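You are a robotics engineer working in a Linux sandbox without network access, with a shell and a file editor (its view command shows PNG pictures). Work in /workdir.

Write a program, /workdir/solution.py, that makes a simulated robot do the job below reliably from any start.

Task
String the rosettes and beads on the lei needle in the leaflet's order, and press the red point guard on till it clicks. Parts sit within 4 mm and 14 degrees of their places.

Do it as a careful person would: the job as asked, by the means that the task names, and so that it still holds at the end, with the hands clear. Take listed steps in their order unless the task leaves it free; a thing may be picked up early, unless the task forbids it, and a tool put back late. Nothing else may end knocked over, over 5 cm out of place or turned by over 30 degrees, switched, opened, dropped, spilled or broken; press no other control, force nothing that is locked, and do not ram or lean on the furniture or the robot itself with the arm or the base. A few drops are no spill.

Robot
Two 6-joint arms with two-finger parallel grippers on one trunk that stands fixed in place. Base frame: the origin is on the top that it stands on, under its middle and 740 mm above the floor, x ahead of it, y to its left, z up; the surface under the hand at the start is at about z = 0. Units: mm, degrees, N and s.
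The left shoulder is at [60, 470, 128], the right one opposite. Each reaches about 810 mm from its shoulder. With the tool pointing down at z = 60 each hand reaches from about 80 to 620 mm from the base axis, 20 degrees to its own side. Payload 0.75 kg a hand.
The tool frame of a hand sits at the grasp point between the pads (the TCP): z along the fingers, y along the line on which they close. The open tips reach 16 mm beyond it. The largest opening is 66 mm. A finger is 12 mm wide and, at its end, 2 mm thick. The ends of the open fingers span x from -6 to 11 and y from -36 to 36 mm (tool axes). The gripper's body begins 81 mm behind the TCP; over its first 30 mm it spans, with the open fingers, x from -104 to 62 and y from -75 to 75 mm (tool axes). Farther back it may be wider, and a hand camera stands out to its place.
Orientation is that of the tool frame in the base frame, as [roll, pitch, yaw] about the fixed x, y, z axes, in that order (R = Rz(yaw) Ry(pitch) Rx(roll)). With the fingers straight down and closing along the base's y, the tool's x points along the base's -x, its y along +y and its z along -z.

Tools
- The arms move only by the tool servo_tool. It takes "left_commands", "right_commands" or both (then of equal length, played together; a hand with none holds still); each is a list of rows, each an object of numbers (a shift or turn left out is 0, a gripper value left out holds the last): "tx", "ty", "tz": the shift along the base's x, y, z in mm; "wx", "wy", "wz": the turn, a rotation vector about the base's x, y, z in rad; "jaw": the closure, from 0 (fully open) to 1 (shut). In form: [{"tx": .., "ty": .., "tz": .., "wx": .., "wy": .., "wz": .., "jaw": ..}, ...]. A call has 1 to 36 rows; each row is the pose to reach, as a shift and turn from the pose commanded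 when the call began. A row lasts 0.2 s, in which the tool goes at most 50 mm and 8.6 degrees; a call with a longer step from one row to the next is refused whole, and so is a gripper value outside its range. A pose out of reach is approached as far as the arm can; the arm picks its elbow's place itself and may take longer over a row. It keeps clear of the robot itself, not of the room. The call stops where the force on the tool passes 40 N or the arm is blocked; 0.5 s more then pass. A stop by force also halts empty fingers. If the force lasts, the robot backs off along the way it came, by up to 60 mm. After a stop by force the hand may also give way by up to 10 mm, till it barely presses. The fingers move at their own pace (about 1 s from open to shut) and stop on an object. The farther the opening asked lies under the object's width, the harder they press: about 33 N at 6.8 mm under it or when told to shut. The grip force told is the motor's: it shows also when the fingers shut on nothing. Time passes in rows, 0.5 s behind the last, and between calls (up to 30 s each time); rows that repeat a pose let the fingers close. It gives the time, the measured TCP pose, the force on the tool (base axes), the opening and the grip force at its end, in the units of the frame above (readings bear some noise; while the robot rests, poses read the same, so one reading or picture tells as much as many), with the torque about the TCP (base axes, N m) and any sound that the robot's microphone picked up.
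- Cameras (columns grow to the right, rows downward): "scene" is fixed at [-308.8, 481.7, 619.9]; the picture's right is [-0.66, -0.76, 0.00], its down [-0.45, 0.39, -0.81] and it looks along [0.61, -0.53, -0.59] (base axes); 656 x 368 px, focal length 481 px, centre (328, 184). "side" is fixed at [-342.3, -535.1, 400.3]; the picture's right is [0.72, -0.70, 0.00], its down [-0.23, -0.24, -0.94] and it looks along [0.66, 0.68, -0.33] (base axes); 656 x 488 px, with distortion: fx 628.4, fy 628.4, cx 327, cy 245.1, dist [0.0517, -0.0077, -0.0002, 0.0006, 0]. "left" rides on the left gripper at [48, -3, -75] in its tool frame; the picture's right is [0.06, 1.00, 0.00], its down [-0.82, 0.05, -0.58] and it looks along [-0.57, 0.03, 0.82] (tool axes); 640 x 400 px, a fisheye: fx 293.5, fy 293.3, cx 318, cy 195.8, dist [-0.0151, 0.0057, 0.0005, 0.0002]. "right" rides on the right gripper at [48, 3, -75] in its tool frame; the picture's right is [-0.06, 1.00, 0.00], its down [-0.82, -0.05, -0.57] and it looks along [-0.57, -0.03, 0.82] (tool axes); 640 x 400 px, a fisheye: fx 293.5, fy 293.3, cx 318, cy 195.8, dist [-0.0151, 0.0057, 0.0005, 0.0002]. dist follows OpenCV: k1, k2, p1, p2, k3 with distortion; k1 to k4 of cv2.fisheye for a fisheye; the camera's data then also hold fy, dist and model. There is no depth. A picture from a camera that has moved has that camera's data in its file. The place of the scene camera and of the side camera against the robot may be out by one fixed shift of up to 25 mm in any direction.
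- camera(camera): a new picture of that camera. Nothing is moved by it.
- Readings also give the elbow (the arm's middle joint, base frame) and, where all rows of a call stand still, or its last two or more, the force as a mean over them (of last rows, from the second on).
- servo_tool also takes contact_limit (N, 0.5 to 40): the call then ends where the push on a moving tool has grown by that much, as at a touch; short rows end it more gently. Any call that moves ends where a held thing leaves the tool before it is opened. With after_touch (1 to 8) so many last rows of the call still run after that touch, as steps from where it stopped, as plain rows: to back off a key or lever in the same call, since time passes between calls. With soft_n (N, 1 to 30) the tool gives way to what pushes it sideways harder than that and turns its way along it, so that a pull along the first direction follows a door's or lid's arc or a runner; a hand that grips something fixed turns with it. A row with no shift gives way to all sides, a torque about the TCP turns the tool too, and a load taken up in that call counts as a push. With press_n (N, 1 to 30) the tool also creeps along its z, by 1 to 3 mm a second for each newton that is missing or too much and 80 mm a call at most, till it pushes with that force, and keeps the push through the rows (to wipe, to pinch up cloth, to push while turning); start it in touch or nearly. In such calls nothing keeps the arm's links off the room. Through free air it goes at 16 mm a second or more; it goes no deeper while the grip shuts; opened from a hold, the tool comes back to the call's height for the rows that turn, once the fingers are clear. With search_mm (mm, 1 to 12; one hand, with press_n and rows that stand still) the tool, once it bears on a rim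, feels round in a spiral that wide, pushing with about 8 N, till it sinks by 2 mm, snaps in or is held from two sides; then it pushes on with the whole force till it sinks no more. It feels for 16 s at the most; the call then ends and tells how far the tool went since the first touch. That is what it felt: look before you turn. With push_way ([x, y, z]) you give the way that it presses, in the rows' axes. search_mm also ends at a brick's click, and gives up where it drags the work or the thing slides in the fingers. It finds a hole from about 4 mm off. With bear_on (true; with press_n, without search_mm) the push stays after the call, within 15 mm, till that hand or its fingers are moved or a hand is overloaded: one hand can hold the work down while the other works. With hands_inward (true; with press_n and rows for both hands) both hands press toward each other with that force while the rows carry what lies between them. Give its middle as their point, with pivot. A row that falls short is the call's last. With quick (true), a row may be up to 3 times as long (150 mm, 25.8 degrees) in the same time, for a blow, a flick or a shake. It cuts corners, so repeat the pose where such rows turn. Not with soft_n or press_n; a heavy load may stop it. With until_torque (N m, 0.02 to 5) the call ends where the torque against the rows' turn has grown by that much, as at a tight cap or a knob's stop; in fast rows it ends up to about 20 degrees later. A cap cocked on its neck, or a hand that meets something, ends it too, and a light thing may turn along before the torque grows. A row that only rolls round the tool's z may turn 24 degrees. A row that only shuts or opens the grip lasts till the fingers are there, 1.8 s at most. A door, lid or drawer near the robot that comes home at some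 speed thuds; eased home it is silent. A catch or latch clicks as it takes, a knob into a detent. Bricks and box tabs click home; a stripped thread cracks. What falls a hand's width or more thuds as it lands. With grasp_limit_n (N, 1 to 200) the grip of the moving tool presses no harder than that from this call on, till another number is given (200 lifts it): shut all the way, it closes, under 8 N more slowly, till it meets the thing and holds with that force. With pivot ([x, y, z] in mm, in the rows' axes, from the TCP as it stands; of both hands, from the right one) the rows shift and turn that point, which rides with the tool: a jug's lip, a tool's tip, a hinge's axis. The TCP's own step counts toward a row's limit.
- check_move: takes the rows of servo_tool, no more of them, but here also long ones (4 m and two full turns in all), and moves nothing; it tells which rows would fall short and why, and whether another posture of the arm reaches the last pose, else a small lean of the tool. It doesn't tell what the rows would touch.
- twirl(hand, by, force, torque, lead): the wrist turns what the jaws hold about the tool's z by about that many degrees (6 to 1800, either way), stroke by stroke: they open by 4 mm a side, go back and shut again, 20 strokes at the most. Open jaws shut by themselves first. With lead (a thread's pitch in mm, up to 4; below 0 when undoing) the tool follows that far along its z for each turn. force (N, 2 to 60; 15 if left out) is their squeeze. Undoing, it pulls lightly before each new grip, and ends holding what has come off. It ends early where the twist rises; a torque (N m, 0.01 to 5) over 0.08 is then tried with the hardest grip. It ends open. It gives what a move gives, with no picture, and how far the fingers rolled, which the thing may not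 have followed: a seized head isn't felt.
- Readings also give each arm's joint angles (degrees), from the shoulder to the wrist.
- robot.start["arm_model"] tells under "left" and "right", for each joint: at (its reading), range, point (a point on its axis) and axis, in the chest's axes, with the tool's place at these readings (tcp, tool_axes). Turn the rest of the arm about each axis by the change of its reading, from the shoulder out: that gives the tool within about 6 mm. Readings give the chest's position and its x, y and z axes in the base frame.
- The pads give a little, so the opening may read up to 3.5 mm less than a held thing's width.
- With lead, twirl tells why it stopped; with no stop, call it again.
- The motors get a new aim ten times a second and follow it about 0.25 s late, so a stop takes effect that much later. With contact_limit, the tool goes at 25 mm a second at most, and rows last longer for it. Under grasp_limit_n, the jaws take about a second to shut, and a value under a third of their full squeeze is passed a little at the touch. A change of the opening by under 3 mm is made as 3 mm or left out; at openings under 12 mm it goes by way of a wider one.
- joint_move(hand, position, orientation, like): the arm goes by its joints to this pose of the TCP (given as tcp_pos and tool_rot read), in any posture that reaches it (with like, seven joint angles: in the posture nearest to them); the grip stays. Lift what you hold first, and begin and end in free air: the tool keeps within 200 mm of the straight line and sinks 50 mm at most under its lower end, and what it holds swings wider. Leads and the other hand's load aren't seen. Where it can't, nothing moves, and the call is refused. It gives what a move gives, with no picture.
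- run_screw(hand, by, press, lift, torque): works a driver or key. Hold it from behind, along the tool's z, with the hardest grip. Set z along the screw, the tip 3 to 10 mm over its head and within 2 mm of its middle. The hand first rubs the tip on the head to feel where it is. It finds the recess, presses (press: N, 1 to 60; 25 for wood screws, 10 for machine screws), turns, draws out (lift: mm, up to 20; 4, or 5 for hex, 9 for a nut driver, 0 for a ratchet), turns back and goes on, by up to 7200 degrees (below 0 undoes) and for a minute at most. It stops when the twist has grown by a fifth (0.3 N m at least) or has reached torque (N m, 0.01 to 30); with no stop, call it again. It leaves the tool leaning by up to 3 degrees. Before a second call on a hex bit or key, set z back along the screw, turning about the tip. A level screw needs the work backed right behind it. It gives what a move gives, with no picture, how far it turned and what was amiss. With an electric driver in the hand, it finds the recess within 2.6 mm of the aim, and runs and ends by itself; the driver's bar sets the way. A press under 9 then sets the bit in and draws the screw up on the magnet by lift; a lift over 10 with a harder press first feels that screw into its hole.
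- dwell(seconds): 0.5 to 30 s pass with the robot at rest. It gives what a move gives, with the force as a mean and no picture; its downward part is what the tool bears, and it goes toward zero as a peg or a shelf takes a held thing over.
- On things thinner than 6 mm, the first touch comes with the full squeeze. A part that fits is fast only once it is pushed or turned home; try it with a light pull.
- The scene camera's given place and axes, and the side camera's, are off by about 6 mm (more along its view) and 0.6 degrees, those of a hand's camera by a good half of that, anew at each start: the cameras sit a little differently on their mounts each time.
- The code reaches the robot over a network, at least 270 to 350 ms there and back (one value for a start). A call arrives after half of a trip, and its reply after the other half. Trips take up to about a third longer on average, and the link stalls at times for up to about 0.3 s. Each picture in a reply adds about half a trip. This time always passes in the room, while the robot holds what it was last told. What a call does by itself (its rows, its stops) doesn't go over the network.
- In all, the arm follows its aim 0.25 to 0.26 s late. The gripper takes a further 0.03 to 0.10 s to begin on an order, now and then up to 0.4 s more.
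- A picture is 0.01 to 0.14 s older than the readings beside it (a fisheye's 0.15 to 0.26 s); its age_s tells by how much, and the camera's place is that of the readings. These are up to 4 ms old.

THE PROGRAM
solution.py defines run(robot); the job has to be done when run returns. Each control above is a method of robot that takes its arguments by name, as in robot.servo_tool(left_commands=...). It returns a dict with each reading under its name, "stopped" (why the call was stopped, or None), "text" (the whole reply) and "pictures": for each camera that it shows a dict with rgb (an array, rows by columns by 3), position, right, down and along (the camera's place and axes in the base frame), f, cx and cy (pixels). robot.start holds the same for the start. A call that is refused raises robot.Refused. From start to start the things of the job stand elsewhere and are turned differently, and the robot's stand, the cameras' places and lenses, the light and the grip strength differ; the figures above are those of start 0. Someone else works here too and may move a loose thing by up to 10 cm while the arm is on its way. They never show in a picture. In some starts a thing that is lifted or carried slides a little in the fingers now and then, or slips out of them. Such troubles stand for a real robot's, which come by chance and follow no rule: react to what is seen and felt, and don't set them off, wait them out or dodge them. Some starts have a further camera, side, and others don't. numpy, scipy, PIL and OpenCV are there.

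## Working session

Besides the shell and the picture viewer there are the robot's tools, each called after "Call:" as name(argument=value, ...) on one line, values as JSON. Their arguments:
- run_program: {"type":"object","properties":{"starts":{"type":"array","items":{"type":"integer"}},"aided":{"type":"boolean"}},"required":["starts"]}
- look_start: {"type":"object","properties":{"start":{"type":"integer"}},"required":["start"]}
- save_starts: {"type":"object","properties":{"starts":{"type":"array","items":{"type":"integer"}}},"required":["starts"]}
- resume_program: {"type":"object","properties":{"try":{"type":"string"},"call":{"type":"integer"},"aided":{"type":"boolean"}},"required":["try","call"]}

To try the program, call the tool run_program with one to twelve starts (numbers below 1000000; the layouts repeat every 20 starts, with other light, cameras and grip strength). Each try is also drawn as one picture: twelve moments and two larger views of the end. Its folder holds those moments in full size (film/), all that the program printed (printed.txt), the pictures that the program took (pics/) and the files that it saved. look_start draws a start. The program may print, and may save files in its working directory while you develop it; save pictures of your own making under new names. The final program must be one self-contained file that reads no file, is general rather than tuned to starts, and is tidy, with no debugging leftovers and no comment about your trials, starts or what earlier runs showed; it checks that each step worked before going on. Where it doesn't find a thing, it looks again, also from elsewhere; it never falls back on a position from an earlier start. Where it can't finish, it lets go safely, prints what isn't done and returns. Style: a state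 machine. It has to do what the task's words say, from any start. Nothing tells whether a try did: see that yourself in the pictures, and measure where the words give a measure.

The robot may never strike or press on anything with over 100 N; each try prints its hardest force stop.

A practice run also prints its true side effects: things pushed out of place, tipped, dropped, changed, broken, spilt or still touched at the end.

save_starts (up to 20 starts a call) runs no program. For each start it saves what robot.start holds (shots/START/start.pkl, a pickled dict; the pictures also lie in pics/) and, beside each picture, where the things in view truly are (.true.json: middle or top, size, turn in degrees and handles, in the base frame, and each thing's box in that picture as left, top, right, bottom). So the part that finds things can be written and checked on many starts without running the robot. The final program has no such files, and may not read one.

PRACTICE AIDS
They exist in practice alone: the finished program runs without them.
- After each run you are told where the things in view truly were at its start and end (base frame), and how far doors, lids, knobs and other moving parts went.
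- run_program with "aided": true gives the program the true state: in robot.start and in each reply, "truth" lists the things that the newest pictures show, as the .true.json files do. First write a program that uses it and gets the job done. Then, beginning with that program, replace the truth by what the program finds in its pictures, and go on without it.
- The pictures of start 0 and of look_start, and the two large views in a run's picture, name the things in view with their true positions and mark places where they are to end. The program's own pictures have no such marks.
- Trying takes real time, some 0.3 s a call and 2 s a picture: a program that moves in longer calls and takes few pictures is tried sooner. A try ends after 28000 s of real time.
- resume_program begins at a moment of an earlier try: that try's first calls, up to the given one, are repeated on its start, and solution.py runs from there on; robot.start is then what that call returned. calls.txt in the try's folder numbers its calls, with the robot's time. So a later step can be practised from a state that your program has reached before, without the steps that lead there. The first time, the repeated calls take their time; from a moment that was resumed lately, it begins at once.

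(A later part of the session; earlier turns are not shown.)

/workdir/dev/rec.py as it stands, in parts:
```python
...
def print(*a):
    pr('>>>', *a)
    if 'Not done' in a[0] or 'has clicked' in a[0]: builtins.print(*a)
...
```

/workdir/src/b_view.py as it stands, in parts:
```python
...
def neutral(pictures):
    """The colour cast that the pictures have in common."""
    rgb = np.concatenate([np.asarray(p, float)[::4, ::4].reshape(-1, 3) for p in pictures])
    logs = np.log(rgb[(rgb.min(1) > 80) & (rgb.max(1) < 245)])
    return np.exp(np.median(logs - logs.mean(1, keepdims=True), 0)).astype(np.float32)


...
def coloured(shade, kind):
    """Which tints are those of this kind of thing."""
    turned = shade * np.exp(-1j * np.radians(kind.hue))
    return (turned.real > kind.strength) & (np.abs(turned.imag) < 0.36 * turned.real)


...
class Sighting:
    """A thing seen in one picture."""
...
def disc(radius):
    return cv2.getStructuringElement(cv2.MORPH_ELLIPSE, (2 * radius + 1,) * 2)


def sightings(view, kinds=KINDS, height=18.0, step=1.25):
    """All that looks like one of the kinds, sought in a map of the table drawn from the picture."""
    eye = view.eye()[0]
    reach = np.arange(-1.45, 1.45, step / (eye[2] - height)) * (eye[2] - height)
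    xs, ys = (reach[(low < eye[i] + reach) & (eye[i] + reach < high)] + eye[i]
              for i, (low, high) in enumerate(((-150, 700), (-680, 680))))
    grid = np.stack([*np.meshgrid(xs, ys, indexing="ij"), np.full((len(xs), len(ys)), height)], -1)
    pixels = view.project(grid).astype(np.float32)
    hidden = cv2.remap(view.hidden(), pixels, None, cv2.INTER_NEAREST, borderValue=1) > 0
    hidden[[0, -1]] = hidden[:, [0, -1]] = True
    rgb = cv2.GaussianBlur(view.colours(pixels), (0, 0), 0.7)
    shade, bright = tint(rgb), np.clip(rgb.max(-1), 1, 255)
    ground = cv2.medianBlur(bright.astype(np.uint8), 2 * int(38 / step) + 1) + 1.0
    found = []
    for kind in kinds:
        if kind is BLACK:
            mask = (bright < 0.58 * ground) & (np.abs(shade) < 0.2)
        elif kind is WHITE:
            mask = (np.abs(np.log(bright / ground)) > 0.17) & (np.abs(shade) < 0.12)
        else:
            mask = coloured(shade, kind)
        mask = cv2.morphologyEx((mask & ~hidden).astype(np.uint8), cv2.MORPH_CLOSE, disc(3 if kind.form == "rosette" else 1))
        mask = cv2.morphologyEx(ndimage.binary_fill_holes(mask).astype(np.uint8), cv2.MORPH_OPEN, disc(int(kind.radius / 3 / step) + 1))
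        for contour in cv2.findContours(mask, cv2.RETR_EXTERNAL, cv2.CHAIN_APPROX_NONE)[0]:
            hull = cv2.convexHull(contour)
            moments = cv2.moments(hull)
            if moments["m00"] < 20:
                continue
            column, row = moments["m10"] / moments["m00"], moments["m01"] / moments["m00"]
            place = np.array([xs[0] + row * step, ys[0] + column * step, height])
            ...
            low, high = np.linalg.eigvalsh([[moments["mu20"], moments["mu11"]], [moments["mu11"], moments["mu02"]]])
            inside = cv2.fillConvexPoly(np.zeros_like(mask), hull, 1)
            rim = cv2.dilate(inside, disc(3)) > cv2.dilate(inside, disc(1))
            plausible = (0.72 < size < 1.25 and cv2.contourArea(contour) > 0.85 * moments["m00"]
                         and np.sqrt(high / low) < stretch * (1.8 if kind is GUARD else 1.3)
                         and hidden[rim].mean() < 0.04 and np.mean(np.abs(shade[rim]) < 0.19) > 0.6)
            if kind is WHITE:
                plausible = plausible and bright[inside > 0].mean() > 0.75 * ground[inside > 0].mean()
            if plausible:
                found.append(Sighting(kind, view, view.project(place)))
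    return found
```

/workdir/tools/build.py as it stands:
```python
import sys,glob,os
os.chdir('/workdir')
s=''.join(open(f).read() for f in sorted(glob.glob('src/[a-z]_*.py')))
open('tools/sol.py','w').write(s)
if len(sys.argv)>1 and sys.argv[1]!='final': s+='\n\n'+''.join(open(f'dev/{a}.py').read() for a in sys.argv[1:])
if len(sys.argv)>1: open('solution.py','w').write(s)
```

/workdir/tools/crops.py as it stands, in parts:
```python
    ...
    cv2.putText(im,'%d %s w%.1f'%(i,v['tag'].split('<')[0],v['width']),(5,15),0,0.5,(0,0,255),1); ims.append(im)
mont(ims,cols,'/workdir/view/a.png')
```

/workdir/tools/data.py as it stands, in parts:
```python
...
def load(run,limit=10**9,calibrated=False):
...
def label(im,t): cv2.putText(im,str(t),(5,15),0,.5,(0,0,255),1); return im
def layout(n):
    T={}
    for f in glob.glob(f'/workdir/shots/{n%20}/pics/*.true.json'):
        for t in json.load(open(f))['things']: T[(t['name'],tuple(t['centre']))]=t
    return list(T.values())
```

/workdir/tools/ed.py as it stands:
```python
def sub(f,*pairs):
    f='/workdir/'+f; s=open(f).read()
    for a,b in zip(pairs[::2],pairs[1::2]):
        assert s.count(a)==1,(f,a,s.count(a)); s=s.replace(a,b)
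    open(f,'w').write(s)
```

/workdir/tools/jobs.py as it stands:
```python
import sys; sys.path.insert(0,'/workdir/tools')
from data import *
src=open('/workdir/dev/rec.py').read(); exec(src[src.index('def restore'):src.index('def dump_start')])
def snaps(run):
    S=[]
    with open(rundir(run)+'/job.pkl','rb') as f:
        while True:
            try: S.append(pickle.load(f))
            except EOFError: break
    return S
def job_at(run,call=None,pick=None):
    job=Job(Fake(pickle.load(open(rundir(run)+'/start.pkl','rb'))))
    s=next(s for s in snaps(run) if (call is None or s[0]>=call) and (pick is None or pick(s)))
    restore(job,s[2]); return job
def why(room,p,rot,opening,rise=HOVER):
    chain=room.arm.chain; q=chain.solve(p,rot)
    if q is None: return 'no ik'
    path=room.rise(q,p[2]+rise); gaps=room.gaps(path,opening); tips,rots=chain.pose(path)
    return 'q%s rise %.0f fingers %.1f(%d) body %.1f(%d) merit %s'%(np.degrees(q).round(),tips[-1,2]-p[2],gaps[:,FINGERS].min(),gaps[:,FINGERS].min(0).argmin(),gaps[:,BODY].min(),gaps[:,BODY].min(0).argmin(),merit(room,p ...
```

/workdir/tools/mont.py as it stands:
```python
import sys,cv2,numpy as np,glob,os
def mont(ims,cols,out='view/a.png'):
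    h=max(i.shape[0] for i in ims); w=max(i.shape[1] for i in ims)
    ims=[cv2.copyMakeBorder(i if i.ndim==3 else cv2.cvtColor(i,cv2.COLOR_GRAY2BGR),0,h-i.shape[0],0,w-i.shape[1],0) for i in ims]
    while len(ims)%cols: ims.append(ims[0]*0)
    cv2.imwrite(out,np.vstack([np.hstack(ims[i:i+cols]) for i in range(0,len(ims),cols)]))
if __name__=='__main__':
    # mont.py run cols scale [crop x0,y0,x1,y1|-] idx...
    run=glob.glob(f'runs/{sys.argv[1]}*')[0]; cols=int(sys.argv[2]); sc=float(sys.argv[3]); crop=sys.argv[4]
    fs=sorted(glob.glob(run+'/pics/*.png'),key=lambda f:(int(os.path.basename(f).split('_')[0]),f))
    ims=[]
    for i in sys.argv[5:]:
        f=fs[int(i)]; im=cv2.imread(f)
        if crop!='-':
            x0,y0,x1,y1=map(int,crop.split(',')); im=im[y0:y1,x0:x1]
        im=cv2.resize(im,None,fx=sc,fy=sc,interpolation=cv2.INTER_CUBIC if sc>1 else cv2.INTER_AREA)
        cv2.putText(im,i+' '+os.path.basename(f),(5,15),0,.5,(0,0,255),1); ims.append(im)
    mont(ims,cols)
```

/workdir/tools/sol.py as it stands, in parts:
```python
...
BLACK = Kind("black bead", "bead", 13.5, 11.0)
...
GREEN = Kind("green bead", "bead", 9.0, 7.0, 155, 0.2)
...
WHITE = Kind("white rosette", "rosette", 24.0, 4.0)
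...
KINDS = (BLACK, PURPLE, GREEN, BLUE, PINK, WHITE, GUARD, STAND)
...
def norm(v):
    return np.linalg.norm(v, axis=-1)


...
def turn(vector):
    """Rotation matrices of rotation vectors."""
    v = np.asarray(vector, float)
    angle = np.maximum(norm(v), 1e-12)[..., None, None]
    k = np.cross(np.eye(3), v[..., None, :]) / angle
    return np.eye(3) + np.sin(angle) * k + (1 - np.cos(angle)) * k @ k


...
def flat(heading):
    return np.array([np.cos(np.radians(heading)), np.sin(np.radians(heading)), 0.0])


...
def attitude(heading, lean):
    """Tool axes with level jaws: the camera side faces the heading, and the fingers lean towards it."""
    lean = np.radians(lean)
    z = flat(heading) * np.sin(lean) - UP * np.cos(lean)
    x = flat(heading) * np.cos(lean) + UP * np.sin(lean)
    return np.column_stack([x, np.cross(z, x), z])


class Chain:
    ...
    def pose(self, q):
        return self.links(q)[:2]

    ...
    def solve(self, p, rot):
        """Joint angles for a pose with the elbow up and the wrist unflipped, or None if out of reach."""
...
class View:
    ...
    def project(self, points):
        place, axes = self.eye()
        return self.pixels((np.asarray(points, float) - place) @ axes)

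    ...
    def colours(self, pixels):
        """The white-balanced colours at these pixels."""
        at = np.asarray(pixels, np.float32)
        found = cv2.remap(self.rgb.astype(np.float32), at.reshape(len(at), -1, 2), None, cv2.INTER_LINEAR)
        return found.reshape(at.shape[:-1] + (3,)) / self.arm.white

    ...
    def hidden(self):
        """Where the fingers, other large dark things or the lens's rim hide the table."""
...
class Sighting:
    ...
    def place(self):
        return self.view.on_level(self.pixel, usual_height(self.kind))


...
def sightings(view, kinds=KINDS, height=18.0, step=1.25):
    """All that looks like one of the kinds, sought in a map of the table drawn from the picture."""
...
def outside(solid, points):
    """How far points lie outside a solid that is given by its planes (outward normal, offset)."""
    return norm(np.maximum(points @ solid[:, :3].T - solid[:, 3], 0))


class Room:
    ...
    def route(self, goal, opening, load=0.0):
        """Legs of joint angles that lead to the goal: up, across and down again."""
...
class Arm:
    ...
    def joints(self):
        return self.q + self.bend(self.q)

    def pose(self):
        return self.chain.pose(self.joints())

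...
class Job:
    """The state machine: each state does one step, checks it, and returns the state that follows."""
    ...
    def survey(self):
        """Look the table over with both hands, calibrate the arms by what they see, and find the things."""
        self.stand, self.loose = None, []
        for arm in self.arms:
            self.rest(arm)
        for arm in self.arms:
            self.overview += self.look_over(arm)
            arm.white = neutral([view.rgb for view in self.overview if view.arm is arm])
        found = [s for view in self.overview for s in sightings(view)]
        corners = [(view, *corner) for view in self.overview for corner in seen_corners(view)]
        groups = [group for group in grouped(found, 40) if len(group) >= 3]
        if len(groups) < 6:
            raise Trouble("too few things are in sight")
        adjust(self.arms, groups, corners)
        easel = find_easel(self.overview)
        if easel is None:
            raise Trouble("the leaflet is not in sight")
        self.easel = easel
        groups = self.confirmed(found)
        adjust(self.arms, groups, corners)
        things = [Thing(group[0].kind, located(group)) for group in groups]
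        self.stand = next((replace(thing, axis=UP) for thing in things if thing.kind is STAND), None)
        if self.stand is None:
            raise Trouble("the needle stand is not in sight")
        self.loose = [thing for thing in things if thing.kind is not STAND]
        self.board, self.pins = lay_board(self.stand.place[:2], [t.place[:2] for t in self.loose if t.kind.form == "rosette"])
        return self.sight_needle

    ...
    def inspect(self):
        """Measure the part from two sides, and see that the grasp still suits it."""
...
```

```bash
cd /workdir && cat > /tmp/d35.py <<'E'
import sys; sys.path.insert(0,'/workdir/tools')
from jobs import *
job=job_at('025_start35',536); arm=job.arms[1]; st=job.stations[arm]
print(st.heading, st.lookout, arm.pose()[0], np.degrees(arm.joints()), arm.width)
room=job.room(arm)
for tilt in (0,4,6,8):
  for hd in ((0,) if tilt==0 else (0,90,180,270)):
    rot=turn(np.radians(tilt)*flat(hd))@attitude(st.heading,30); p=np.array([309,50,258.])
    q=arm.chain.solve(p,rot)
    print(tilt,hd,why(room,p,rot,17), q is not None and room.route(q,17,3) is not None)
print(job.easel)
E
python3 /tmp/d35.py
```

```text
30.0 [   8.04 -133.92   48.  ] [318.72 -79.37 235.17] [  63.42    6.35   85.09  -17.94   67.19 -142.89] 16.7
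0 0 q[  71.   32.   43.  -19.   82. -140.] rise 12 fingers 44.5(0) body 129.6(1) merit None True
4 0 q[  70.   28.   50.  -18.   75. -138.] rise 36 fingers 44.2(5) body 128.5(2) merit None True
4 90 q[  70.   34.   38.  -15.   86. -142.] rise 0 fingers 43.9(5) body 130.4(2) merit None True
4 180 no ik False
4 270 q[  72.   30.   47.  -24.   79. -139.] rise 24 fingers 44.5(0) body 128.2(1) merit None True
6 0 q[  70.   26.   54.  -18.   72. -137.] rise 36 fingers 44.0(5) body 127.9(2) merit None True
6 90 no ik False
6 180 no ik False
6 270 q[  73.   29.   49.  -26.   77. -138.] rise 24 fingers 44.5(0) body 127.4(1) merit None True
8 0 q[  70.   25.   57.  -18.   69. -136.] rise 48 fingers 43.8(5) body 127.2(2) merit 34.692770534143634 True
8 90 no ik False
8 180 no ik False
8 270 q[  73.   28.   51.  -28.   76. -137.] rise 36 fingers 44.6(0) body 126.6(1) merit None True
[[  -0.87   -0.      0.5  -431.84]
 [   0.     -1.      0.    204.66]
 [  -0.      1.     -0.    269.2 ]
 [   0.      0.      1.    270.  ]]
```

```bash
cd /workdir && cat dev/exp4.py; cat runs/028_start21/out.txt | cut -c1-200 | head -60; tail -3 runs/025_start22/calls.txt; tail -2 runs/025_start22/out.txt
```

```text
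def run(robot):
    d, force, *steps = open('/workdir/dev/resume.txt').read().split()
    st = pickle.load(open('/workdir/' + d + '/start.pkl', 'rb')); now = robot.start; pickle.dump(st, open('start.pkl', 'wb'))
    class R0: start = st
    arm = Arm(R0, 'left'); arm.robot = robot; _note(arm, now); arm.squeeze = 0
    p, R = arm.chain.pose(arm.q); arm.aim = (p - [0, 0, 10], R)
    def tr(tag, f, *a, **k):
        e = ''
        try: f(*a, **k)
        except Trouble as x: e = str(x)[-90:-40]
        builtins.print(tag, 'w%.1f sq%.1f' % (arm.width, arm.squeeze), (arm.pose()[0] - p).round(1), e)
    tr('grip', arm.grip, float(force))
    for s in steps: tr(s, arm.nudge, [0, 0, float(s)])
    v = arm.look(); T = min((t for t in v.truth if 'rosette' in t['name']), key=lambda t: norm(np.array(t['centre']) - arm.pose()[0])); builtins.print(T['centre'], T['tilt'])
873 1355.2 s servo_tool
874 1357.1 s servo_tool
875 1362.9 s servo_tool
>>> The lei is strung and the point guard has clicked on.
real time 3243 cpu 52cat: runs/028_start21/out.txt: No such file or directory
```

```bash
cd /workdir && cat dev/resume.txt; echo; ls runs/028_start21; cat runs/028_start21/printed.txt; head -3 runs/028_start21/calls.txt; cat runs/027_start21/printed.txt runs/026_start21/printed.txt; grep -h -B6 -A3 "left the\|slipped" runs/025_start2[1-3]/out.txt | cut -c1-190 | head -80
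```

```text
runs/025_start21 14 37 0 0

calls.txt
film
film.png
pics
printed.txt
solution.py
start.pkl
views.pkl
grip w31.9 sq12.1 [-0.5 -0.2 -0.4] 
37 w31.7 sq12.4 [-4.3  2.9 27.8] 
0 w31.7 sq13.0 [-4.1  2.8 28.2] 
0 w31.7 sq12.4 [-3.9  2.5 28.3] 
[226.0, 188.0, 50.0] 1
1 5.8 s servo_tool
2 8.2 s servo_tool
3 12.7 s servo_tool
grip w35.8 sq5.0 [-0.5 -0.3 -0.5] 
37 w25.0 sq0.1 [-4.   3.3 28.5] ow 4 (left hand): the held thing left the tool; th
[228.0, 188.0, 25.0] 36
open w62.9 sq0.0 [0. 0. 0.] [230.0, 185.0, 21.0] 0 [48.0, 48.0, 8.0] 
grip w35.5 sq5.6 [-0.9  0.1 -1.2] [230.0, 185.0, 21.0] 1 [48.0, 48.0, 8.0] 
0 w35.0 sq8.1 [-0.9  0.1 -1.2] [230.0, 185.0, 21.0] 1 [48.0, 48.0, 8.0] 
1 w34.1 sq5.1 [-1.1 -0.  -0.4] [230.0, 185.0, 22.0] 1 [48.0, 48.0, 8.0] 
2 w33.8 sq5.3 [-1.8  0.7  5.1] [228.0, 187.0, 27.0] 1 [48.0, 48.0, 8.0] 
3 w34.3 sq6.4 [-3.8  2.6  7.6] [227.0, 188.0, 29.0] 1 [48.0, 48.0, 8.0] 
4 w34.3 sq6.5 [-4.6  3.3 11.6] [226.0, 189.0, 33.0] 1 [48.0, 48.0, 8.0] 
5 w34.3 sq6.9 [-4.5  2.9 15.1] [226.0, 188.0, 37.0] 1 [48.0, 48.0, 8.0] 
6 w34.3 sq6.3 [-4.   2.5 19.1] [227.0, 188.0, 42.0] 1 [48.0, 48.0, 8.0] 
7 w34.3 sq6.6 [-4.7  3.2 23.2] [226.0, 189.0, 45.0] 1 [48.0, 48.0, 8.0] 
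8 w34.3 sq6.3 [-4.4  3.  27.2] [226.0, 188.0, 49.0] 1 [48.0, 48.0, 8.0] 
9 w34.3 sq6.2 [-4.9  3.2 31.4] [226.0, 189.0, 54.0] 1 [48.0, 48.0, 8.0] 
10 w34.3 sq6.3 [-4.4  2.9 35.5] [226.0, 188.0, 58.0] 1 [48.0, 48.0, 8.0] 
>>> The black bead is on the needle.
[121] choose 1 
[121] inspect 1 blue rosette left h-150 l30 u30.0 [233. 184.  22.]
    inspect v[41, 42] blue rosette: d[ 1.4  0.8 -0.4] tilt 1 fit 0.32 n[55, 53] m[1, 1] s1.00 | err [ 4.  -0.7  0.9] true [230. 185.  21.] tilt 0
    take v[43] blue rosette: d[-0.2 -0.1  0. ] tilt 0 fit 0.09 n[48] m[1] s1.00 | err [ 3.8 -0.8  0.9] true [230. 185.  21.] tilt 0
    lower calls 128-139 short 0.0 start [-3.  6. 41.] lag 7>10 entry 0.38 after 0.38 end [ 0.1 -0.1 -0.4] Fz 1.3 rot 1.2
    call 143 heard None stopped stopped in row 4 (left hand): the held thing left the tool; the commanded pose is now the measured one w 25.9 F [-0.5  0.2 -0.8] at [233.54 189.55  62.62]
    width 25.9 squeeze 0.1 held [-2.02  0.   11.8 ] wanted [-2.    0.   12.84]
>>> Setback: the left arm was stopped in row 4 (left hand): the held thing left the tool; the commanded pose is now the measured one.
[143] recover 1 
    watch_stand v[44] needle stand: d[-0.   0.4  0. ] tilt 0 fit 0.05 n[60] m[0] s0.98 | err [-0.9 -0.6] true [ 260. -100.  103.] tilt 0
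[147] thread 1 
    check_hold v[45] blue rosette: NONE None
    check_hold v[45] blue rosette: NONE None
    check_hold v[45] blue rosette: NONE None
    check_hold v[45] blue rosette: NONE None
>>> Setback: the blue rosette does not show between the fingers.
[149] recover 1 
>>> The blue rosette has slipped out of the fingers.
[150] choose 1 
[150] inspect 1 blue rosette right h15 l30 u30.0 [321.  24.  22.]
    inspect v[46, 47] blue rosette: d[-0.7  1.   1.6] tilt 2 fit 0.43 n[53, 51] m[1, 1] s1.01 | err [ 0.3 -0.1  2.8] true [320.  25.  21.] tilt 0
    take v[48] blue rosette: d[0.  0.3 0.1] tilt 1 fit 0.10 n[48] m[1] s1.01 | err [0.3 0.2 2.9] true [320.  25.  21.] tilt 0
    lower calls 160-174 short 0.0 start [-6. -4. 29.] lag -5>-0 entry 1.45 after 1.45 end [ 1.  -0.5 -0.3] Fz 0.9 rot 1.9
    call 178 heard None stopped stopped in row 3 (right hand): the held thing left the tool; the commanded pose is now the measured one w 0.0 F [0.  2.4 0.5] at [310.92  24.    49.23]
    width 0.0 squeeze 0.1 held [ 0.73 -0.   11.39] wanted [-2.    0.   12.84]
>>> Setback: the right arm was stopped in row 3 (right hand): the held thing left the tool; the commanded pose is now the measured one.
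[178] recover 1 
>>> The blue rosette has slipped out of the fingers.
[181] choose 1 
[181] search 1 
[194] choose 1 
--
>>> The black bead is on the needle.
[495] choose 7 
[495] inspect 7 pink rosette left h30 l30 u30.0 [322. 104.  23.]
    inspect v[97, 98] pink rosette: d[-1.2 -0.6 -2.2] tilt 1 fit 0.38 n[56, 55] m[1, 1] s1.01 | err [ 0.8 -2.7 -0.7] true [320. 106.  21.] tilt 0
    take v[99] pink rosette: d[-0.1 -0.2  0.1] tilt 1 fit 0.16 n[46] m[1] s1.00 | err [ 0.7 -2.8 -0.6] true [320. 106.  21.] tilt 0
    lower calls 503-514 short 0.2 start [ 0. -0. 24.] lag -10>1 entry 0.62 after 0.76 end [0.  0.8 0.2] Fz 0.7 rot 1.7
    call 518 heard None stopped stopped in row 3 (left hand): the held thing left the tool; the commanded pose is now the measured one w 27.4 F [ 0.5 -0.6 -1.7] at [313.63 103.67  48.19]
    width 27.4 squeeze 0.2 held [-1.78  0.   11.52] wanted [-2.    0.   12.84]
>>> Setback: the left arm was stopped in row 3 (left hand): the held thing left the tool; the commanded pose is now the measured one.
[518] recover 7 
    watch_stand v[100] needle stand: d[-0.1  1.3 -0. ] tilt 0 fit 0.07 n[47] m[0] s0.99 | err [-0.6  0.4] true [259. -99. 103.] tilt 0
[522] thread 7 
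    check_hold v[101] pink rosette: NONE None
    check_hold v[101] pink rosette: NONE None
    check_hold v[101] pink rosette: NONE None
    check_hold v[101] pink rosette: NONE None
>>> Setback: the pink rosette does not show between the fingers.
[524] recover 7 
>>> The pink rosette has slipped out of the fingers.
[525] choose 7 
[525] search 7 
[532] choose 7 
[532] inspect 7 pink rosette left h30 l30 u30.0 [313. 117.  21.]
    inspect v[105, 106] pink rosette: d[-1.1 -0.2 -0.9] tilt 24 fit 0.55 n[58, 58] m[1, 1] s1.01 | err [ 1.  -2.9 -0.7] true [311. 120.  21.] tilt 23
    take v[107] pink rosette: d[0.  0.  0.2] tilt 25 fit 0.47 n[53] m[1] s1.01 | err [ 1.1 -2.8 -0.5] true [311. 120.  21.] tilt 23
    lower calls 539-549 short 0.2 start [-1. -1. 29.] lag -4>6 entry 0.53 after 0.99 end [-0.1  1.   0.2] Fz 1.1 rot 0.8
    call 550 heard None stopped stopped in row 1 (left hand): the held thing left the tool; the commanded pose is now the measured one w 30.7 F [ 0.7 -1.1  0.6] at [310.54 114.94  34.03]
    width 30.7 squeeze 5.0 held None wanted [-2.    0.   12.84]
>>> Setback: the left arm was stopped in row 1 (left hand): the held thing left the tool; the commanded pose is now the measured one.
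[550] recover 7 
[553] choose 7 
[553] inspect 7 pink rosette left h-60 l30 u30.0 [312. 117.  20.]
--
>>> The black bead is on the needle.
[160] choose 1 
[160] inspect 1 blue rosette left h-105 l30 u30.0 [275. 124.  22.]
    inspect v[51, 52] blue rosette: d[1.2 0.7 0.4] tilt 0 fit 0.63 n[54, 53] m[1, 1] s1.01 | err [ 6.1 -0.3  1.3] true [270. 125.  21.] tilt 0
    take v[53] blue rosette: d[-0.3 -0.   0.1] tilt 1 fit 0.11 n[46] m[1] s1.01 | err [ 5.9 -0.4  1.3] true [270. 125.  21.] tilt 0
    lower calls 167-180 short 0.1 start [-4.  6. 35.] lag 1>7 entry 0.67 after 1.22 end [-1.2  0.2  0.1] Fz 1.5 rot 1.3
    call 184 heard None stopped stopped in row 4 (left hand): the held thing left the tool; the commanded pose is now the measured one w 8.4 F [-0.2  0.7 -0.5] at [274.6  133.17  59.53]
    width 8.4 squeeze 0.1 held [-1.39  0.   12.82] wanted [-2.    0.   12.84]
>>> Setback: the left arm was stopped in row 4 (left hand): the held thing left the tool; the commanded pose is now the measured one.
[184] recover 1 
    watch_stand v[54] needle stand: d[ 0.2  0.5 -0.1] tilt 0 fit 0.09 n[60] m[0] s1.00 | err [ 3.6 -0.8] true [210.   0. 103.] tilt 0
[188] thread 1 
    check_hold v[55] blue rosette: NONE None
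    check_hold v[55] blue rosette: NONE None
```

```bash
cd /workdir && cat > /tmp/w24.py <<'E'
import sys; sys.path.insert(0,'/workdir/tools')
from jobs import *
robot,arms,views=load('025_start24',16)
job=job_at('025_start24',30)
for a,b in zip(arms.values(),job.arms): a.errors=b.errors; a.white=b.white
ims=[]
for v in views[:8]:
    if v.arm.hand!='left': continue
    xs,ys=np.arange(170,400,1.25),np.arange(100,380,1.25)
    grid=np.stack([*np.meshgrid(xs,ys,indexing='ij'),np.full((len(xs),len(ys)),18.)],-1)
    rgb=v.colours(v.project(grid).astype(np.float32))
    im=np.clip(rgb,0,255).astype(np.uint8)[...,::-1].copy()
    for s in sightings(v):
        p=s.place(); cv2.putText(im,s.kind.name[0],(int((p[1]-100)/1.25),int((p[0]-170)/1.25)),0,.5,(0,0,255),1)
    ims.append(label(im,v.index))
cv2.imwrite('view/a.png',cv2.resize(np.vstack([np.hstack(ims[:4]),np.hstack(ims[4:8])]),None,fx=1.4,fy=1.4))
E
python3 /tmp/w24.py
```

```text
(no output)
```

View /workdir/view/a.png

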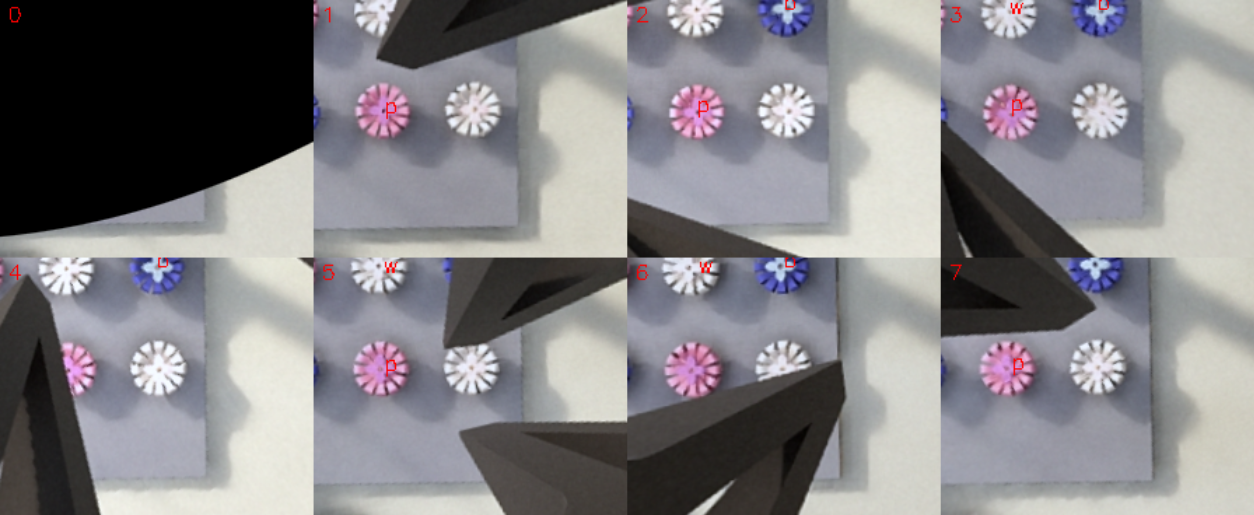

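```bash
cd /workdir && ls runs | sed 's/_start.*//' | sort | uniq -c | tr '\n' ' '; for d in runs/*; do [ -f $d/views.pkl ] && [ -f $d/start.pkl ] && echo -n "$(basename $d):$(( $(stat -c %s $d/views.pkl) / 1000000 )) "; done; nproc
```

```text
      1 002       1 004       2 005       1 006       1 007       1 008       1 009       1 010       1 011       1 012       1 013       1 014       2 015       8 016       2 017       1 018       1 019       1 020       3 021       1 022       1 023       6 024      12 025       1 026       1 027       1 028 015_start2:5 015_start6:5 016_start1189:5 016_start18:5 016_start221:5 016_start8:5 017_start12:26 017_start7:27 018_start0:25 019_start0:3 020_start0:3 021_start0:76 021_start12:86 021_start7:45 024_start0:20 024_start12:57 024_start16:27 024_start18:48 024_start7:83 024_start8:23 025_start21:58 025_start22:63 025_start23:48 025_start24:116 025_start25:51 025_start26:45 025_start27:97 025_start29:51 025_start30:43 025_start33:110 025_start34:56 025_start35:40 026_start21:4 027_start21:0 028_start21:0 2
```

```bash
cd /workdir && cat > /tmp/ed1.py <<'E'
import sys; sys.path.insert(0,'/workdir/tools')
from ed import sub
sub('src/b_view.py',
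'''    found = []
    for kind in kinds:
        if kind is BLACK:
            mask = (bright < 0.58 * ground) & (np.abs(shade) < 0.2)
        elif kind is WHITE:
            mask = (np.abs(np.log(bright / ground)) > 0.17) & (np.abs(shade) < 0.12)
        else:
            mask = coloured(shade, kind)
''','''    found = []
    for kind, mask in ((kind, mask) for kind in kinds for mask in masks(kind, shade, bright, ground)):
        pass
''')
E
cat > /tmp/wd.py <<'E'
import sys; sys.path.insert(0,'/workdir/tools')
from data import *
import inspect
src=inspect.getsource(sol.sightings)
a=src.index('    for kind in kinds:'); b=src.index('        mask = cv2.morphologyEx((mask')
src=src[:a]+'''    for name, kind, mask in MASKS(shade,bright,ground,rgb):
'''+src[b:].replace('found.append(Sighting(kind, view, view.project(place)))','found.append((name,place))').replace('disc(3 if kind.form == "rosette" else 1)','disc(name[1])')
exec(src.replace('def sightings','def sight2'))
def MASKS(shade,bright,ground,rgb):
    L=np.log(bright/ground); pale=np.abs(shade)<0.12
    yield ('both',3),WHITE,(np.abs(L)>0.17)&pale
    yield ('bright',3),WHITE,(L>0.17)&pale
    yield ('bright.1',3),WHITE,(L>0.1)&pale
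    lb=np.log(bright+12).astype(np.float32)
    hat=cv2.morphologyEx(lb,cv2.MORPH_BLACKHAT,disc(2))
    pale2=np.abs(cv2.GaussianBlur(np.dstack([shade.real,shade.imag]),(0,0),2)@[1,1j])<0.12
    for t in (0.06,0.12):
        yield ('hat%.2f'%t,5),WHITE,(hat>t)&pale2
    top=cv2.morphologyEx(lb,cv2.MORPH_TOPHAT,disc(5))
    yield ('top',3),WHITE,(top>0.15)&pale
    yield ('bright|hat',4),WHITE,((L>0.17)&pale)|((hat>0.08)&pale2)
runs=sys.argv[1:]
for run in runs:
    robot,arms,views=load(run,16)
    for a in arms.values(): a.white=neutral([v.rgb for v in views if v.arm is a])
    n=int(run.split('start')[1]); T=np.array([t['centre'] for t in layout(n) if 'white' in t['name']],float)
    C={}
    for v in views:
        if 'look_over' not in v.tag: continue
        for name,p in sight2(v):
            d=norm(T[:,:2]-p[:2]); c=C.setdefault(name[0],[0,0,0]); c[d.argmin() if d.min()<32 else 2]+=1
    print(run,'  '.join('%s %s'%(k,'/'.join(map(str,C.get(k,[0,0,0])))) for k in ('both','bright','bright.1','hat0.06','hat0.12','top','bright|hat')),flush=True)
E
python3 /tmp/wd.py 025_start2{1,2,3,4,5,6,7,9} 025_start3{0,3,4,5} > /tmp/o1.txt & python3 /tmp/wd.py 015_start2 015_start6 016_start{1189,18,221,8} 024_start{0,12,16,18,7,8} > /tmp/o2.txt; wait; cat /tmp/o1.txt /tmp/o2.txt
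```

```text
025_start21 both 7/5/7  bright 7/5/1  bright.1 7/5/1  hat0.06 7/6/1  hat0.12 6/3/0  top 7/4/0  bright|hat 7/5/2
025_start22 both 3/3/10  bright 3/5/1  bright.1 3/6/2  hat0.06 3/5/4  hat0.12 2/5/1  top 2/5/1  bright|hat 3/6/1
025_start23 both 5/3/10  bright 5/7/1  bright.1 5/7/2  hat0.06 5/7/9  hat0.12 5/7/2  top 5/7/2  bright|hat 5/7/4
025_start24 both 2/0/7  bright 2/5/8  bright.1 2/5/8  hat0.06 3/5/7  hat0.12 2/5/2  top 2/5/3  bright|hat 2/5/7
025_start25 both 5/4/6  bright 5/8/0  bright.1 5/8/0  hat0.06 5/8/9  hat0.12 5/8/1  top 5/8/0  bright|hat 5/8/4
025_start26 both 6/5/8  bright 6/7/0  bright.1 6/7/0  hat0.06 6/6/0  hat0.12 3/3/0  top 4/5/0  bright|hat 6/8/0
025_start27 both 6/4/12  bright 6/6/0  bright.1 7/6/1  hat0.06 7/6/4  hat0.12 6/5/0  top 7/6/0  bright|hat 7/6/0
025_start29 both 5/3/9  bright 5/7/0  bright.1 5/7/1  hat0.06 5/7/0  hat0.12 2/3/0  top 5/4/0  bright|hat 5/7/1
025_start30 both 7/3/3  bright 7/8/0  bright.1 7/8/1  hat0.06 7/8/0  hat0.12 7/8/0  top 7/8/0  bright|hat 7/8/0
025_start33 both 6/3/10  bright 8/5/4  bright.1 8/5/3  hat0.06 7/5/4  hat0.12 6/5/4  top 8/5/3  bright|hat 6/5/8
025_start34 both 4/3/7  bright 4/6/0  bright.1 4/6/0  hat0.06 5/7/3  hat0.12 3/4/0  top 4/5/0  bright|hat 4/6/1
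025_start35 both 6/4/11  bright 7/7/0  bright.1 7/7/3  hat0.06 6/7/4  hat0.12 5/5/0  top 6/6/1  bright|hat 6/7/3
015_start2 both 0/0/0  bright 0/0/0  bright.1 0/0/0  hat0.06 0/0/0  hat0.12 0/0/0  top 0/0/0  bright|hat 0/0/0
015_start6 both 0/0/0  bright 0/0/0  bright.1 0/0/0  hat0.06 0/0/0  hat0.12 0/0/0  top 0/0/0  bright|hat 0/0/0
016_start1189 both 0/0/0  bright 0/0/0  bright.1 0/0/0  hat0.06 0/0/0  hat0.12 0/0/0  top 0/0/0  bright|hat 0/0/0
016_start18 both 0/0/0  bright 0/0/0  bright.1 0/0/0  hat0.06 0/0/0  hat0.12 0/0/0  top 0/0/0  bright|hat 0/0/0
016_start221 both 0/0/0  bright 0/0/0  bright.1 0/0/0  hat0.06 0/0/0  hat0.12 0/0/0  top 0/0/0  bright|hat 0/0/0
016_start8 both 0/0/0  bright 0/0/0  bright.1 0/0/0  hat0.06 0/0/0  hat0.12 0/0/0  top 0/0/0  bright|hat 0/0/0
024_start0 both 5/2/11  bright 5/7/1  bright.1 5/7/2  hat0.06 5/7/13  hat0.12 5/7/3  top 5/7/2  bright|hat 5/7/6
024_start12 both 2/3/9  bright 2/3/6  bright.1 2/3/9  hat0.06 3/3/8  hat0.12 3/3/5  top 3/3/5  bright|hat 2/3/7
024_start16 both 5/2/7  bright 5/7/0  bright.1 5/7/0  hat0.06 5/7/6  hat0.12 5/7/1  top 5/7/0  bright|hat 5/7/1
024_start18 both 4/0/8  bright 5/5/1  bright.1 5/6/1  hat0.06 4/6/5  hat0.12 3/6/3  top 4/5/2  bright|hat 4/7/3
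024_start7 both 8/3/7  bright 8/6/0  bright.1 7/6/0  hat0.06 8/5/3  hat0.12 6/2/0  top 7/5/0  bright|hat 7/6/0
024_start8 both 7/2/6  bright 7/5/0  bright.1 7/5/0  hat0.06 7/6/1  hat0.12 7/5/0  top 7/5/0  bright|hat 7/5/0
```

```bash
cd /workdir && cat > /tmp/ed1.py <<'E'
import sys; sys.path.insert(0,'/workdir/tools')
from ed import sub
sub('src/b_view.py',
'''def sightings(view, kinds=KINDS, height=18.0, step=1.25):
''','''def masks(kind, shade, bright, ground):
    """The parts of a map that look like this kind of thing; a white rosette shows by its brightness or by its slits."""
    if kind is BLACK:
        return [((bright < 0.58 * ground) & (np.abs(shade) < 0.2), 1)]
    if kind is not WHITE:
        return [(coloured(shade, kind), 3 if kind.form == "rosette" else 1)]
    slits = cv2.morphologyEx(np.log(bright + 12), cv2.MORPH_BLACKHAT, disc(2))
    return [((bright > 1.15 * ground) & (np.abs(shade) < 0.12), 3),
            ((slits > 0.07) & (np.abs(ndimage.gaussian_filter(shade, 2)) < 0.12), 5)]


def sightings(view, kinds=KINDS, height=18.0, step=1.25):
''',
'''    for kind in kinds:
        if kind is BLACK:
            mask = (bright < 0.58 * ground) & (np.abs(shade) < 0.2)
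        elif kind is WHITE:
            mask = (np.abs(np.log(bright / ground)) > 0.17) & (np.abs(shade) < 0.12)
        else:
            mask = coloured(shade, kind)
        mask = cv2.morphologyEx((mask & ~hidden).astype(np.uint8), cv2.MORPH_CLOSE, disc(3 if kind.form == "rosette" else 1))
''','''    for kind, mask, gap in ((kind, *entry) for kind in kinds for entry in masks(kind, shade, bright, ground)):
        mask = cv2.morphologyEx((mask & ~hidden).astype(np.uint8), cv2.MORPH_CLOSE, disc(gap))
''',
'''            if plausible:
''','''            if plausible and not any(other.kind is kind and norm(other.place() - place) < kind.radius for other in found):
''')
E
python3 /tmp/ed1.py && python3 tools/build.py && cat > tools/resurvey.py <<'E'
import sys; sys.path.insert(0,'/workdir/tools')
from jobs import *
def resurvey(run):
    robot,arms,views=load(run,16); job=Job(robot); job.arms=list(arms.values())
    views=[v for v in views if 'look_over' in v.tag or int(run[:3])<18]
    job.rest=lambda arm:None; job.look_over=lambda arm:[v for v in views if v.arm is arm]
    job.survey(); return job
if __name__=='__main__':
  for run in sys.argv[1:]:
    try: job=resurvey(run)
    except Trouble as t: print(run,t); continue
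    T=[t for t in layout(int(run.split('start')[1])) if any(k.name in t['name'] for k in KINDS[:-1])]
    found=[s for v in job.overview for s in sightings(v)]
    near=lambda t,x: x.kind.name in t['name'] and norm((x.place if isinstance(x,Thing) else x.place())[:2]-t['centre'][:2])<16
    print(run,'missed',[(t['name'][:12],t['centre'],sum(near(t,s) for s in found)) for t in T if not any(near(t,x) for x in job.loose)],
      'phantom',[(x.kind.name,x.place.round()) for x in job.loose if not any(near(t,x) for t in T)],'few',[(t['name'][:12],t['centre'][:2],n) for t in T if (n:=sum(near(t,s) for s in found))<3],flush=True)
E
python3 tools/resurvey.py 025_start2{1,2,3,4,5,6,7,9} 025_start3{0,3,4,5} > /tmp/o1.txt & python3 tools/resurvey.py 015_start2 015_start6 016_start{1189,18,221,8} 024_start{0,12,16,18,7,8} > /tmp/o2.txt; wait; cat /tmp/o1.txt /tmp/o2.txt
```

```text
025_start21 missed [] phantom [] few []
025_start22 missed [] phantom [] few []
025_start23 missed [] phantom [] few []
025_start24 missed [('green bead', [102.0, -334.0, 7.0], np.int64(1))] phantom [] few [('large black ', [72.0, -231.0], np.int64(2)), ('green bead', [102.0, -334.0], np.int64(1))]
025_start25 missed [] phantom [] few []
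025_start26 missed [] phantom [] few []
025_start27 missed [] phantom [] few []
025_start29 missed [] phantom [] few []
025_start30 missed [] phantom [] few []
025_start33 missed [] phantom [] few []
025_start34 missed [] phantom [] few [('green bead', [115.0, -264.0], np.int64(2))]
025_start35 missed [] phantom [] few []
015_start2 missed [] phantom [] few []
015_start6 missed [] phantom [] few []
016_start1189 missed [] phantom [] few []
016_start18 missed [] phantom [] few []
016_start221 missed [] phantom [] few [('green bead', [204.0, -455.0], np.int64(2))]
016_start8 missed [] phantom [] few []
024_start0 missed [] phantom [] few []
024_start12 missed [] phantom [] few []
024_start16 missed [] phantom [] few [('green bead', [-3.0, -270.0], np.int64(2))]
024_start18 missed [] phantom [] few [('green bead', [98.0, -246.0], np.int64(2))]
024_start7 missed [] phantom [] few []
024_start8 missed [] phantom [] few []
```

```bash
cd /workdir && cat > /tmp/g24.py <<'E'
import sys; sys.path.insert(0,'/workdir/tools')
from resurvey import *
rows=[]
for run,c in (('025_start24',(102,-334)),('025_start34',(115,-264)),('024_start16',(-3,-270)),('024_start18',(98,-246)),('016_start221',(204,-455))):
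    job=resurvey(run); ims=[]
    for v in job.overview:
        if v.arm.hand!='right': continue
        xs,ys=np.arange(-50,50,1.25)+c[0],np.arange(-50,50,1.25)+c[1]
        grid=np.stack([*np.meshgrid(xs,ys,indexing='ij'),np.full((len(xs),len(ys)),10.)],-1)
        im=np.clip(v.colours(v.project(grid).astype(np.float32)),0,255).astype(np.uint8)[...,::-1].copy()
        im=cv2.resize(im,None,fx=2,fy=2)
        ok=any(norm(s.place()[:2]-c)<16 for s in sightings(v,[GREEN]))
        ims.append(label(im,'%d %s'%(v.index,'OK' if ok else '')))
    rows.append(np.hstack(ims+[ims[0]*0]*(8-len(ims))))
cv2.imwrite('view/a.png',np.vstack(rows))
E
python3 /tmp/g24.py
```

```text
(no output)
```

View /workdir/view/a.png

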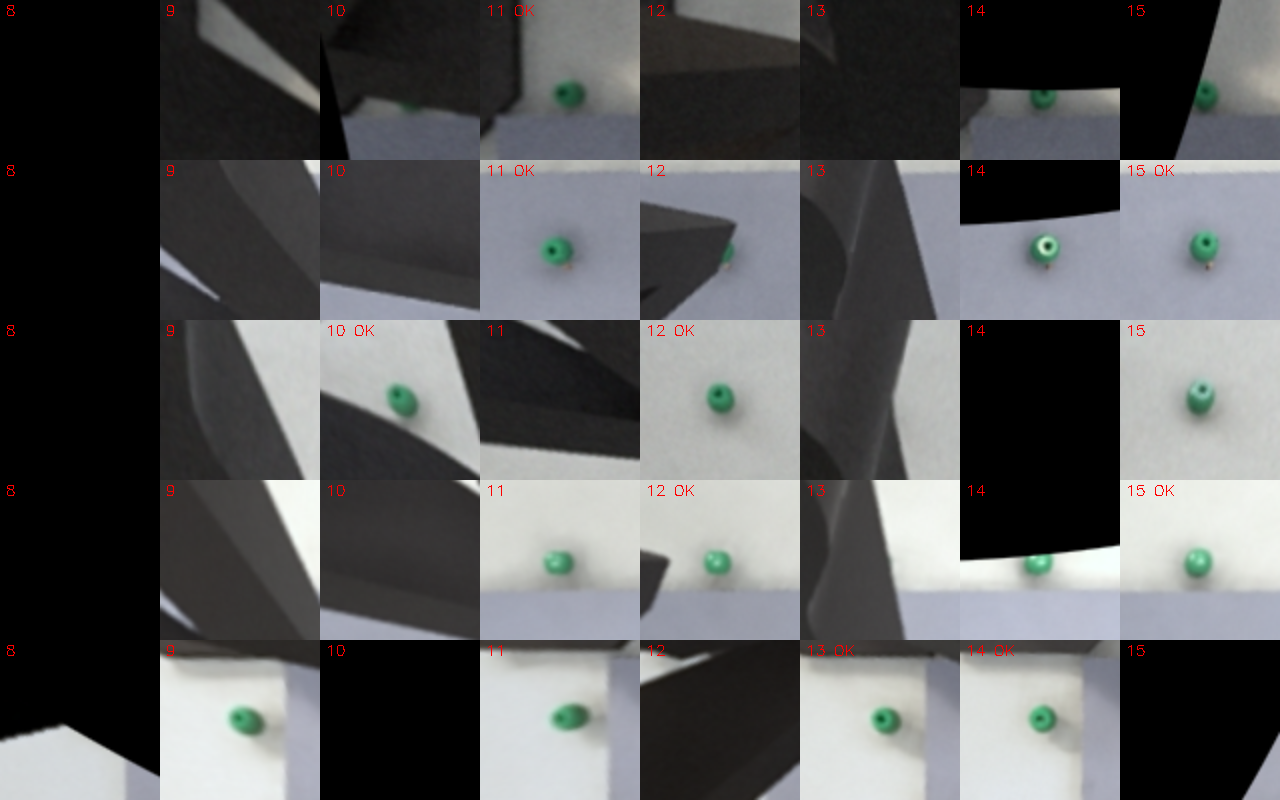

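```bash
cd /workdir && cat > /tmp/g25.py <<'E'
import sys; sys.path.insert(0,'/workdir/tools')
from resurvey import *
import inspect
src=inspect.getsource(sol.sightings).replace('def sightings','def sight2').replace('            if kind is WHITE:','            LOG.append((kind,place,size,cv2.contourArea(contour)/moments["m00"],np.sqrt(high/low)/stretch,hidden[rim].mean(),np.mean(np.abs(shade[rim]) < 0.19),slant))\n            if kind is WHITE:')
LOG=[]; exec(src); out=[]
for run in sys.argv[2:]:
    job=resurvey(run); T=layout(int(run.split('start')[1]))
    for v in job.overview:
        LOG.clear(); sight2(v,KINDS[:-1])
        for k,p,*r in LOG:
            d=min([norm(p[:2]-t['centre'][:2]) for t in T if k.name in t['name']])
            out.append((run,v.index,k.name,p,d,outside(job.easel[:3],p)==0,*r))
pickle.dump(out,open(sys.argv[1],'wb'))
E
python3 /tmp/g25.py /tmp/a.pkl 025_start2{1,2,3,4,5,6,7,9} 025_start3{0,3,4,5} & python3 /tmp/g25.py /tmp/b.pkl 015_start2 015_start6 016_start{1189,18,221,8} 024_start{0,12,16,18,7,8}; wait; cat > /tmp/g26.py <<'E'
import pickle,numpy as np
np.set_printoptions(suppress=True,linewidth=200,precision=2)
O=pickle.load(open('/tmp/a.pkl','rb'))+pickle.load(open('/tmp/b.pkl','rb'))
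for k in sorted({o[2] for o in O}):
    for true in (1,0):
        A=np.array([o[6:] for o in O if o[2]==k and (o[4]<16)==true and not o[5] and o[9]<0.04]).reshape(-1,6)
        if not len(A): print(k,true,0); continue
        lim=1.8 if 'guard' in k else 1.3
        t=[A[:,0]<=.72,A[:,0]>=1.25,A[:,1]<=.85,A[:,2]>=lim,A[:,4]<=.6]
        loose=(A[:,0]>.6)&(A[:,0]<1.3)&(A[:,1]>.75)&(A[:,2]<lim*1.15)&(A[:,4]>.4)
        print(k,true,len(A),'pass',(~np.any(t,0)).sum(),'loose',loose.sum(),'small/big/solid/long/rim',[int(x.sum()) for x in t],'size',np.percentile(A[:,0],[2,10,50,90,98]))
for o in O:
    if o[2]=='green bead' and o[4]<16 and (o[0],o[1]) in (('024_start18',11),('016_start221',9),('016_start221',11),('025_start34',14),('024_start16',15)): print(o[:2],o[3],np.array(o[6:]))
E
python3 /tmp/g26.py
```

```text
black bead 1 353 pass 336 loose 346 small/big/solid/long/rim [11, 0, 3, 10, 0] size [0.68 0.89 0.94 0.99 1.04]
black bead 0 112 pass 12 loose 53 small/big/solid/long/rim [71, 0, 2, 53, 20] size [0.39 0.45 0.68 0.85 0.94]
blue rosette 1 334 pass 318 loose 328 small/big/solid/long/rim [16, 0, 0, 9, 9] size [0.64 0.95 0.97 0.98 0.99]
blue rosette 0 1 pass 0 loose 0 small/big/solid/long/rim [1, 0, 0, 0, 1] size [0.44 0.44 0.44 0.44 0.44]
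green bead 1 287 pass 276 loose 283 small/big/solid/long/rim [11, 0, 0, 1, 1] size [0.68 0.77 0.88 0.92 0.94]
green bead 0 80 pass 17 loose 30 small/big/solid/long/rim [40, 11, 7, 15, 32] size [0.41 0.48 0.72 1.55 5.16]
pink rosette 1 352 pass 346 loose 349 small/big/solid/long/rim [5, 0, 0, 5, 0] size [0.78 0.9  0.97 0.99 1.01]
pink rosette 0 8 pass 0 loose 0 small/big/solid/long/rim [8, 0, 0, 0, 0] size [0.38 0.38 0.39 0.4  0.41]
point guard 1 198 pass 195 loose 195 small/big/solid/long/rim [2, 0, 1, 1, 2] size [0.89 0.97 1.05 1.09 1.1 ]
point guard 0 2 pass 2 loose 2 small/big/solid/long/rim [0, 0, 0, 0, 0] size [0.85 0.85 0.87 0.89 0.9 ]
purple bead 1 375 pass 359 loose 367 small/big/solid/long/rim [14, 0, 0, 5, 0] size [0.64 0.8  0.91 0.95 0.96]
purple bead 0 314 pass 5 loose 6 small/big/solid/long/rim [164, 0, 0, 12, 307] size [0.47 0.57 0.71 0.8  0.86]
white rosette 1 626 pass 598 loose 612 small/big/solid/long/rim [20, 0, 0, 21, 0] size [0.66 0.87 0.95 1.02 1.06]
white rosette 0 415 pass 1 loose 32 small/big/solid/long/rim [387, 9, 5, 84, 9] size [0.37 0.39 0.49 0.69 1.27]
('025_start34', 14) [259.14 -27.41  18.  ] [0.92 0.98 1.03 0.   1.   1.39]
('016_start221', 9) [ 339.15 -261.58   18.  ] [0.84 0.97 1.02 0.   1.   1.07]
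('016_start221', 9) [ 206.72 -446.09   18.  ] [0.69 0.97 0.88 0.   0.98 1.38]
('016_start221', 11) [ 336.42 -260.48   18.  ] [0.88 0.98 0.96 0.   1.   1.25]
('016_start221', 11) [ 200.48 -442.18   18.  ] [0.72 0.98 1.   0.   1.   1.43]
('024_start16', 15) [324.87 102.73  18.  ] [0.88 0.98 1.06 0.   1.   1.55]
('024_start16', 15) [   2.81 -271.75   18.  ] [0.68 0.97 0.86 0.   0.95 1.27]
('024_start18', 11) [334.52  21.88  18.  ] [0.89 0.97 0.99 0.   1.   1.17]
('024_start18', 11) [ 100.01 -243.62   18.  ] [0.71 0.97 1.23 0.   1.   1.11]
```

```bash
cd /workdir && cat > /tmp/g27.py <<'E'
import sys; sys.path.insert(0,'/workdir/tools')
from resurvey import *
O=pickle.load(open('/tmp/a.pkl','rb'))+pickle.load(open('/tmp/b.pkl','rb'))
F=[o for o in O if o[4]>=16 and not o[5] and o[9]<.04 and (.62 if o[2] in('green bead','purple bead') else .72)<o[6]<1.25 and o[7]>.85 and o[8]<(1.8 if 'guard' in o[2] else 1.3) and o[10]>.6]
ims=[]; cache={}
for o in F:
    if o[0] not in cache: cache={o[0]:resurvey(o[0])}
    v=next(v for v in cache[o[0]].overview if v.index==o[1])
    im=cv2.getRectSubPix(bgr(v),(50,50),tuple(map(float,v.project(o[3])))); im=cv2.resize(im,(130,130))
    cv2.putText(im,'%s %d %d'%(o[2][:2],o[3][0],o[3][1]),(2,12),0,.42,(0,0,255),1); ims.append(im)
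while len(ims)%10: ims.append(ims[0]*0)
cv2.imwrite('view/a.png',np.vstack([np.hstack(ims[i:i+10]) for i in range(0,len(ims),10)]))
E
python3 /tmp/g27.py
```

```text
(no output)
```

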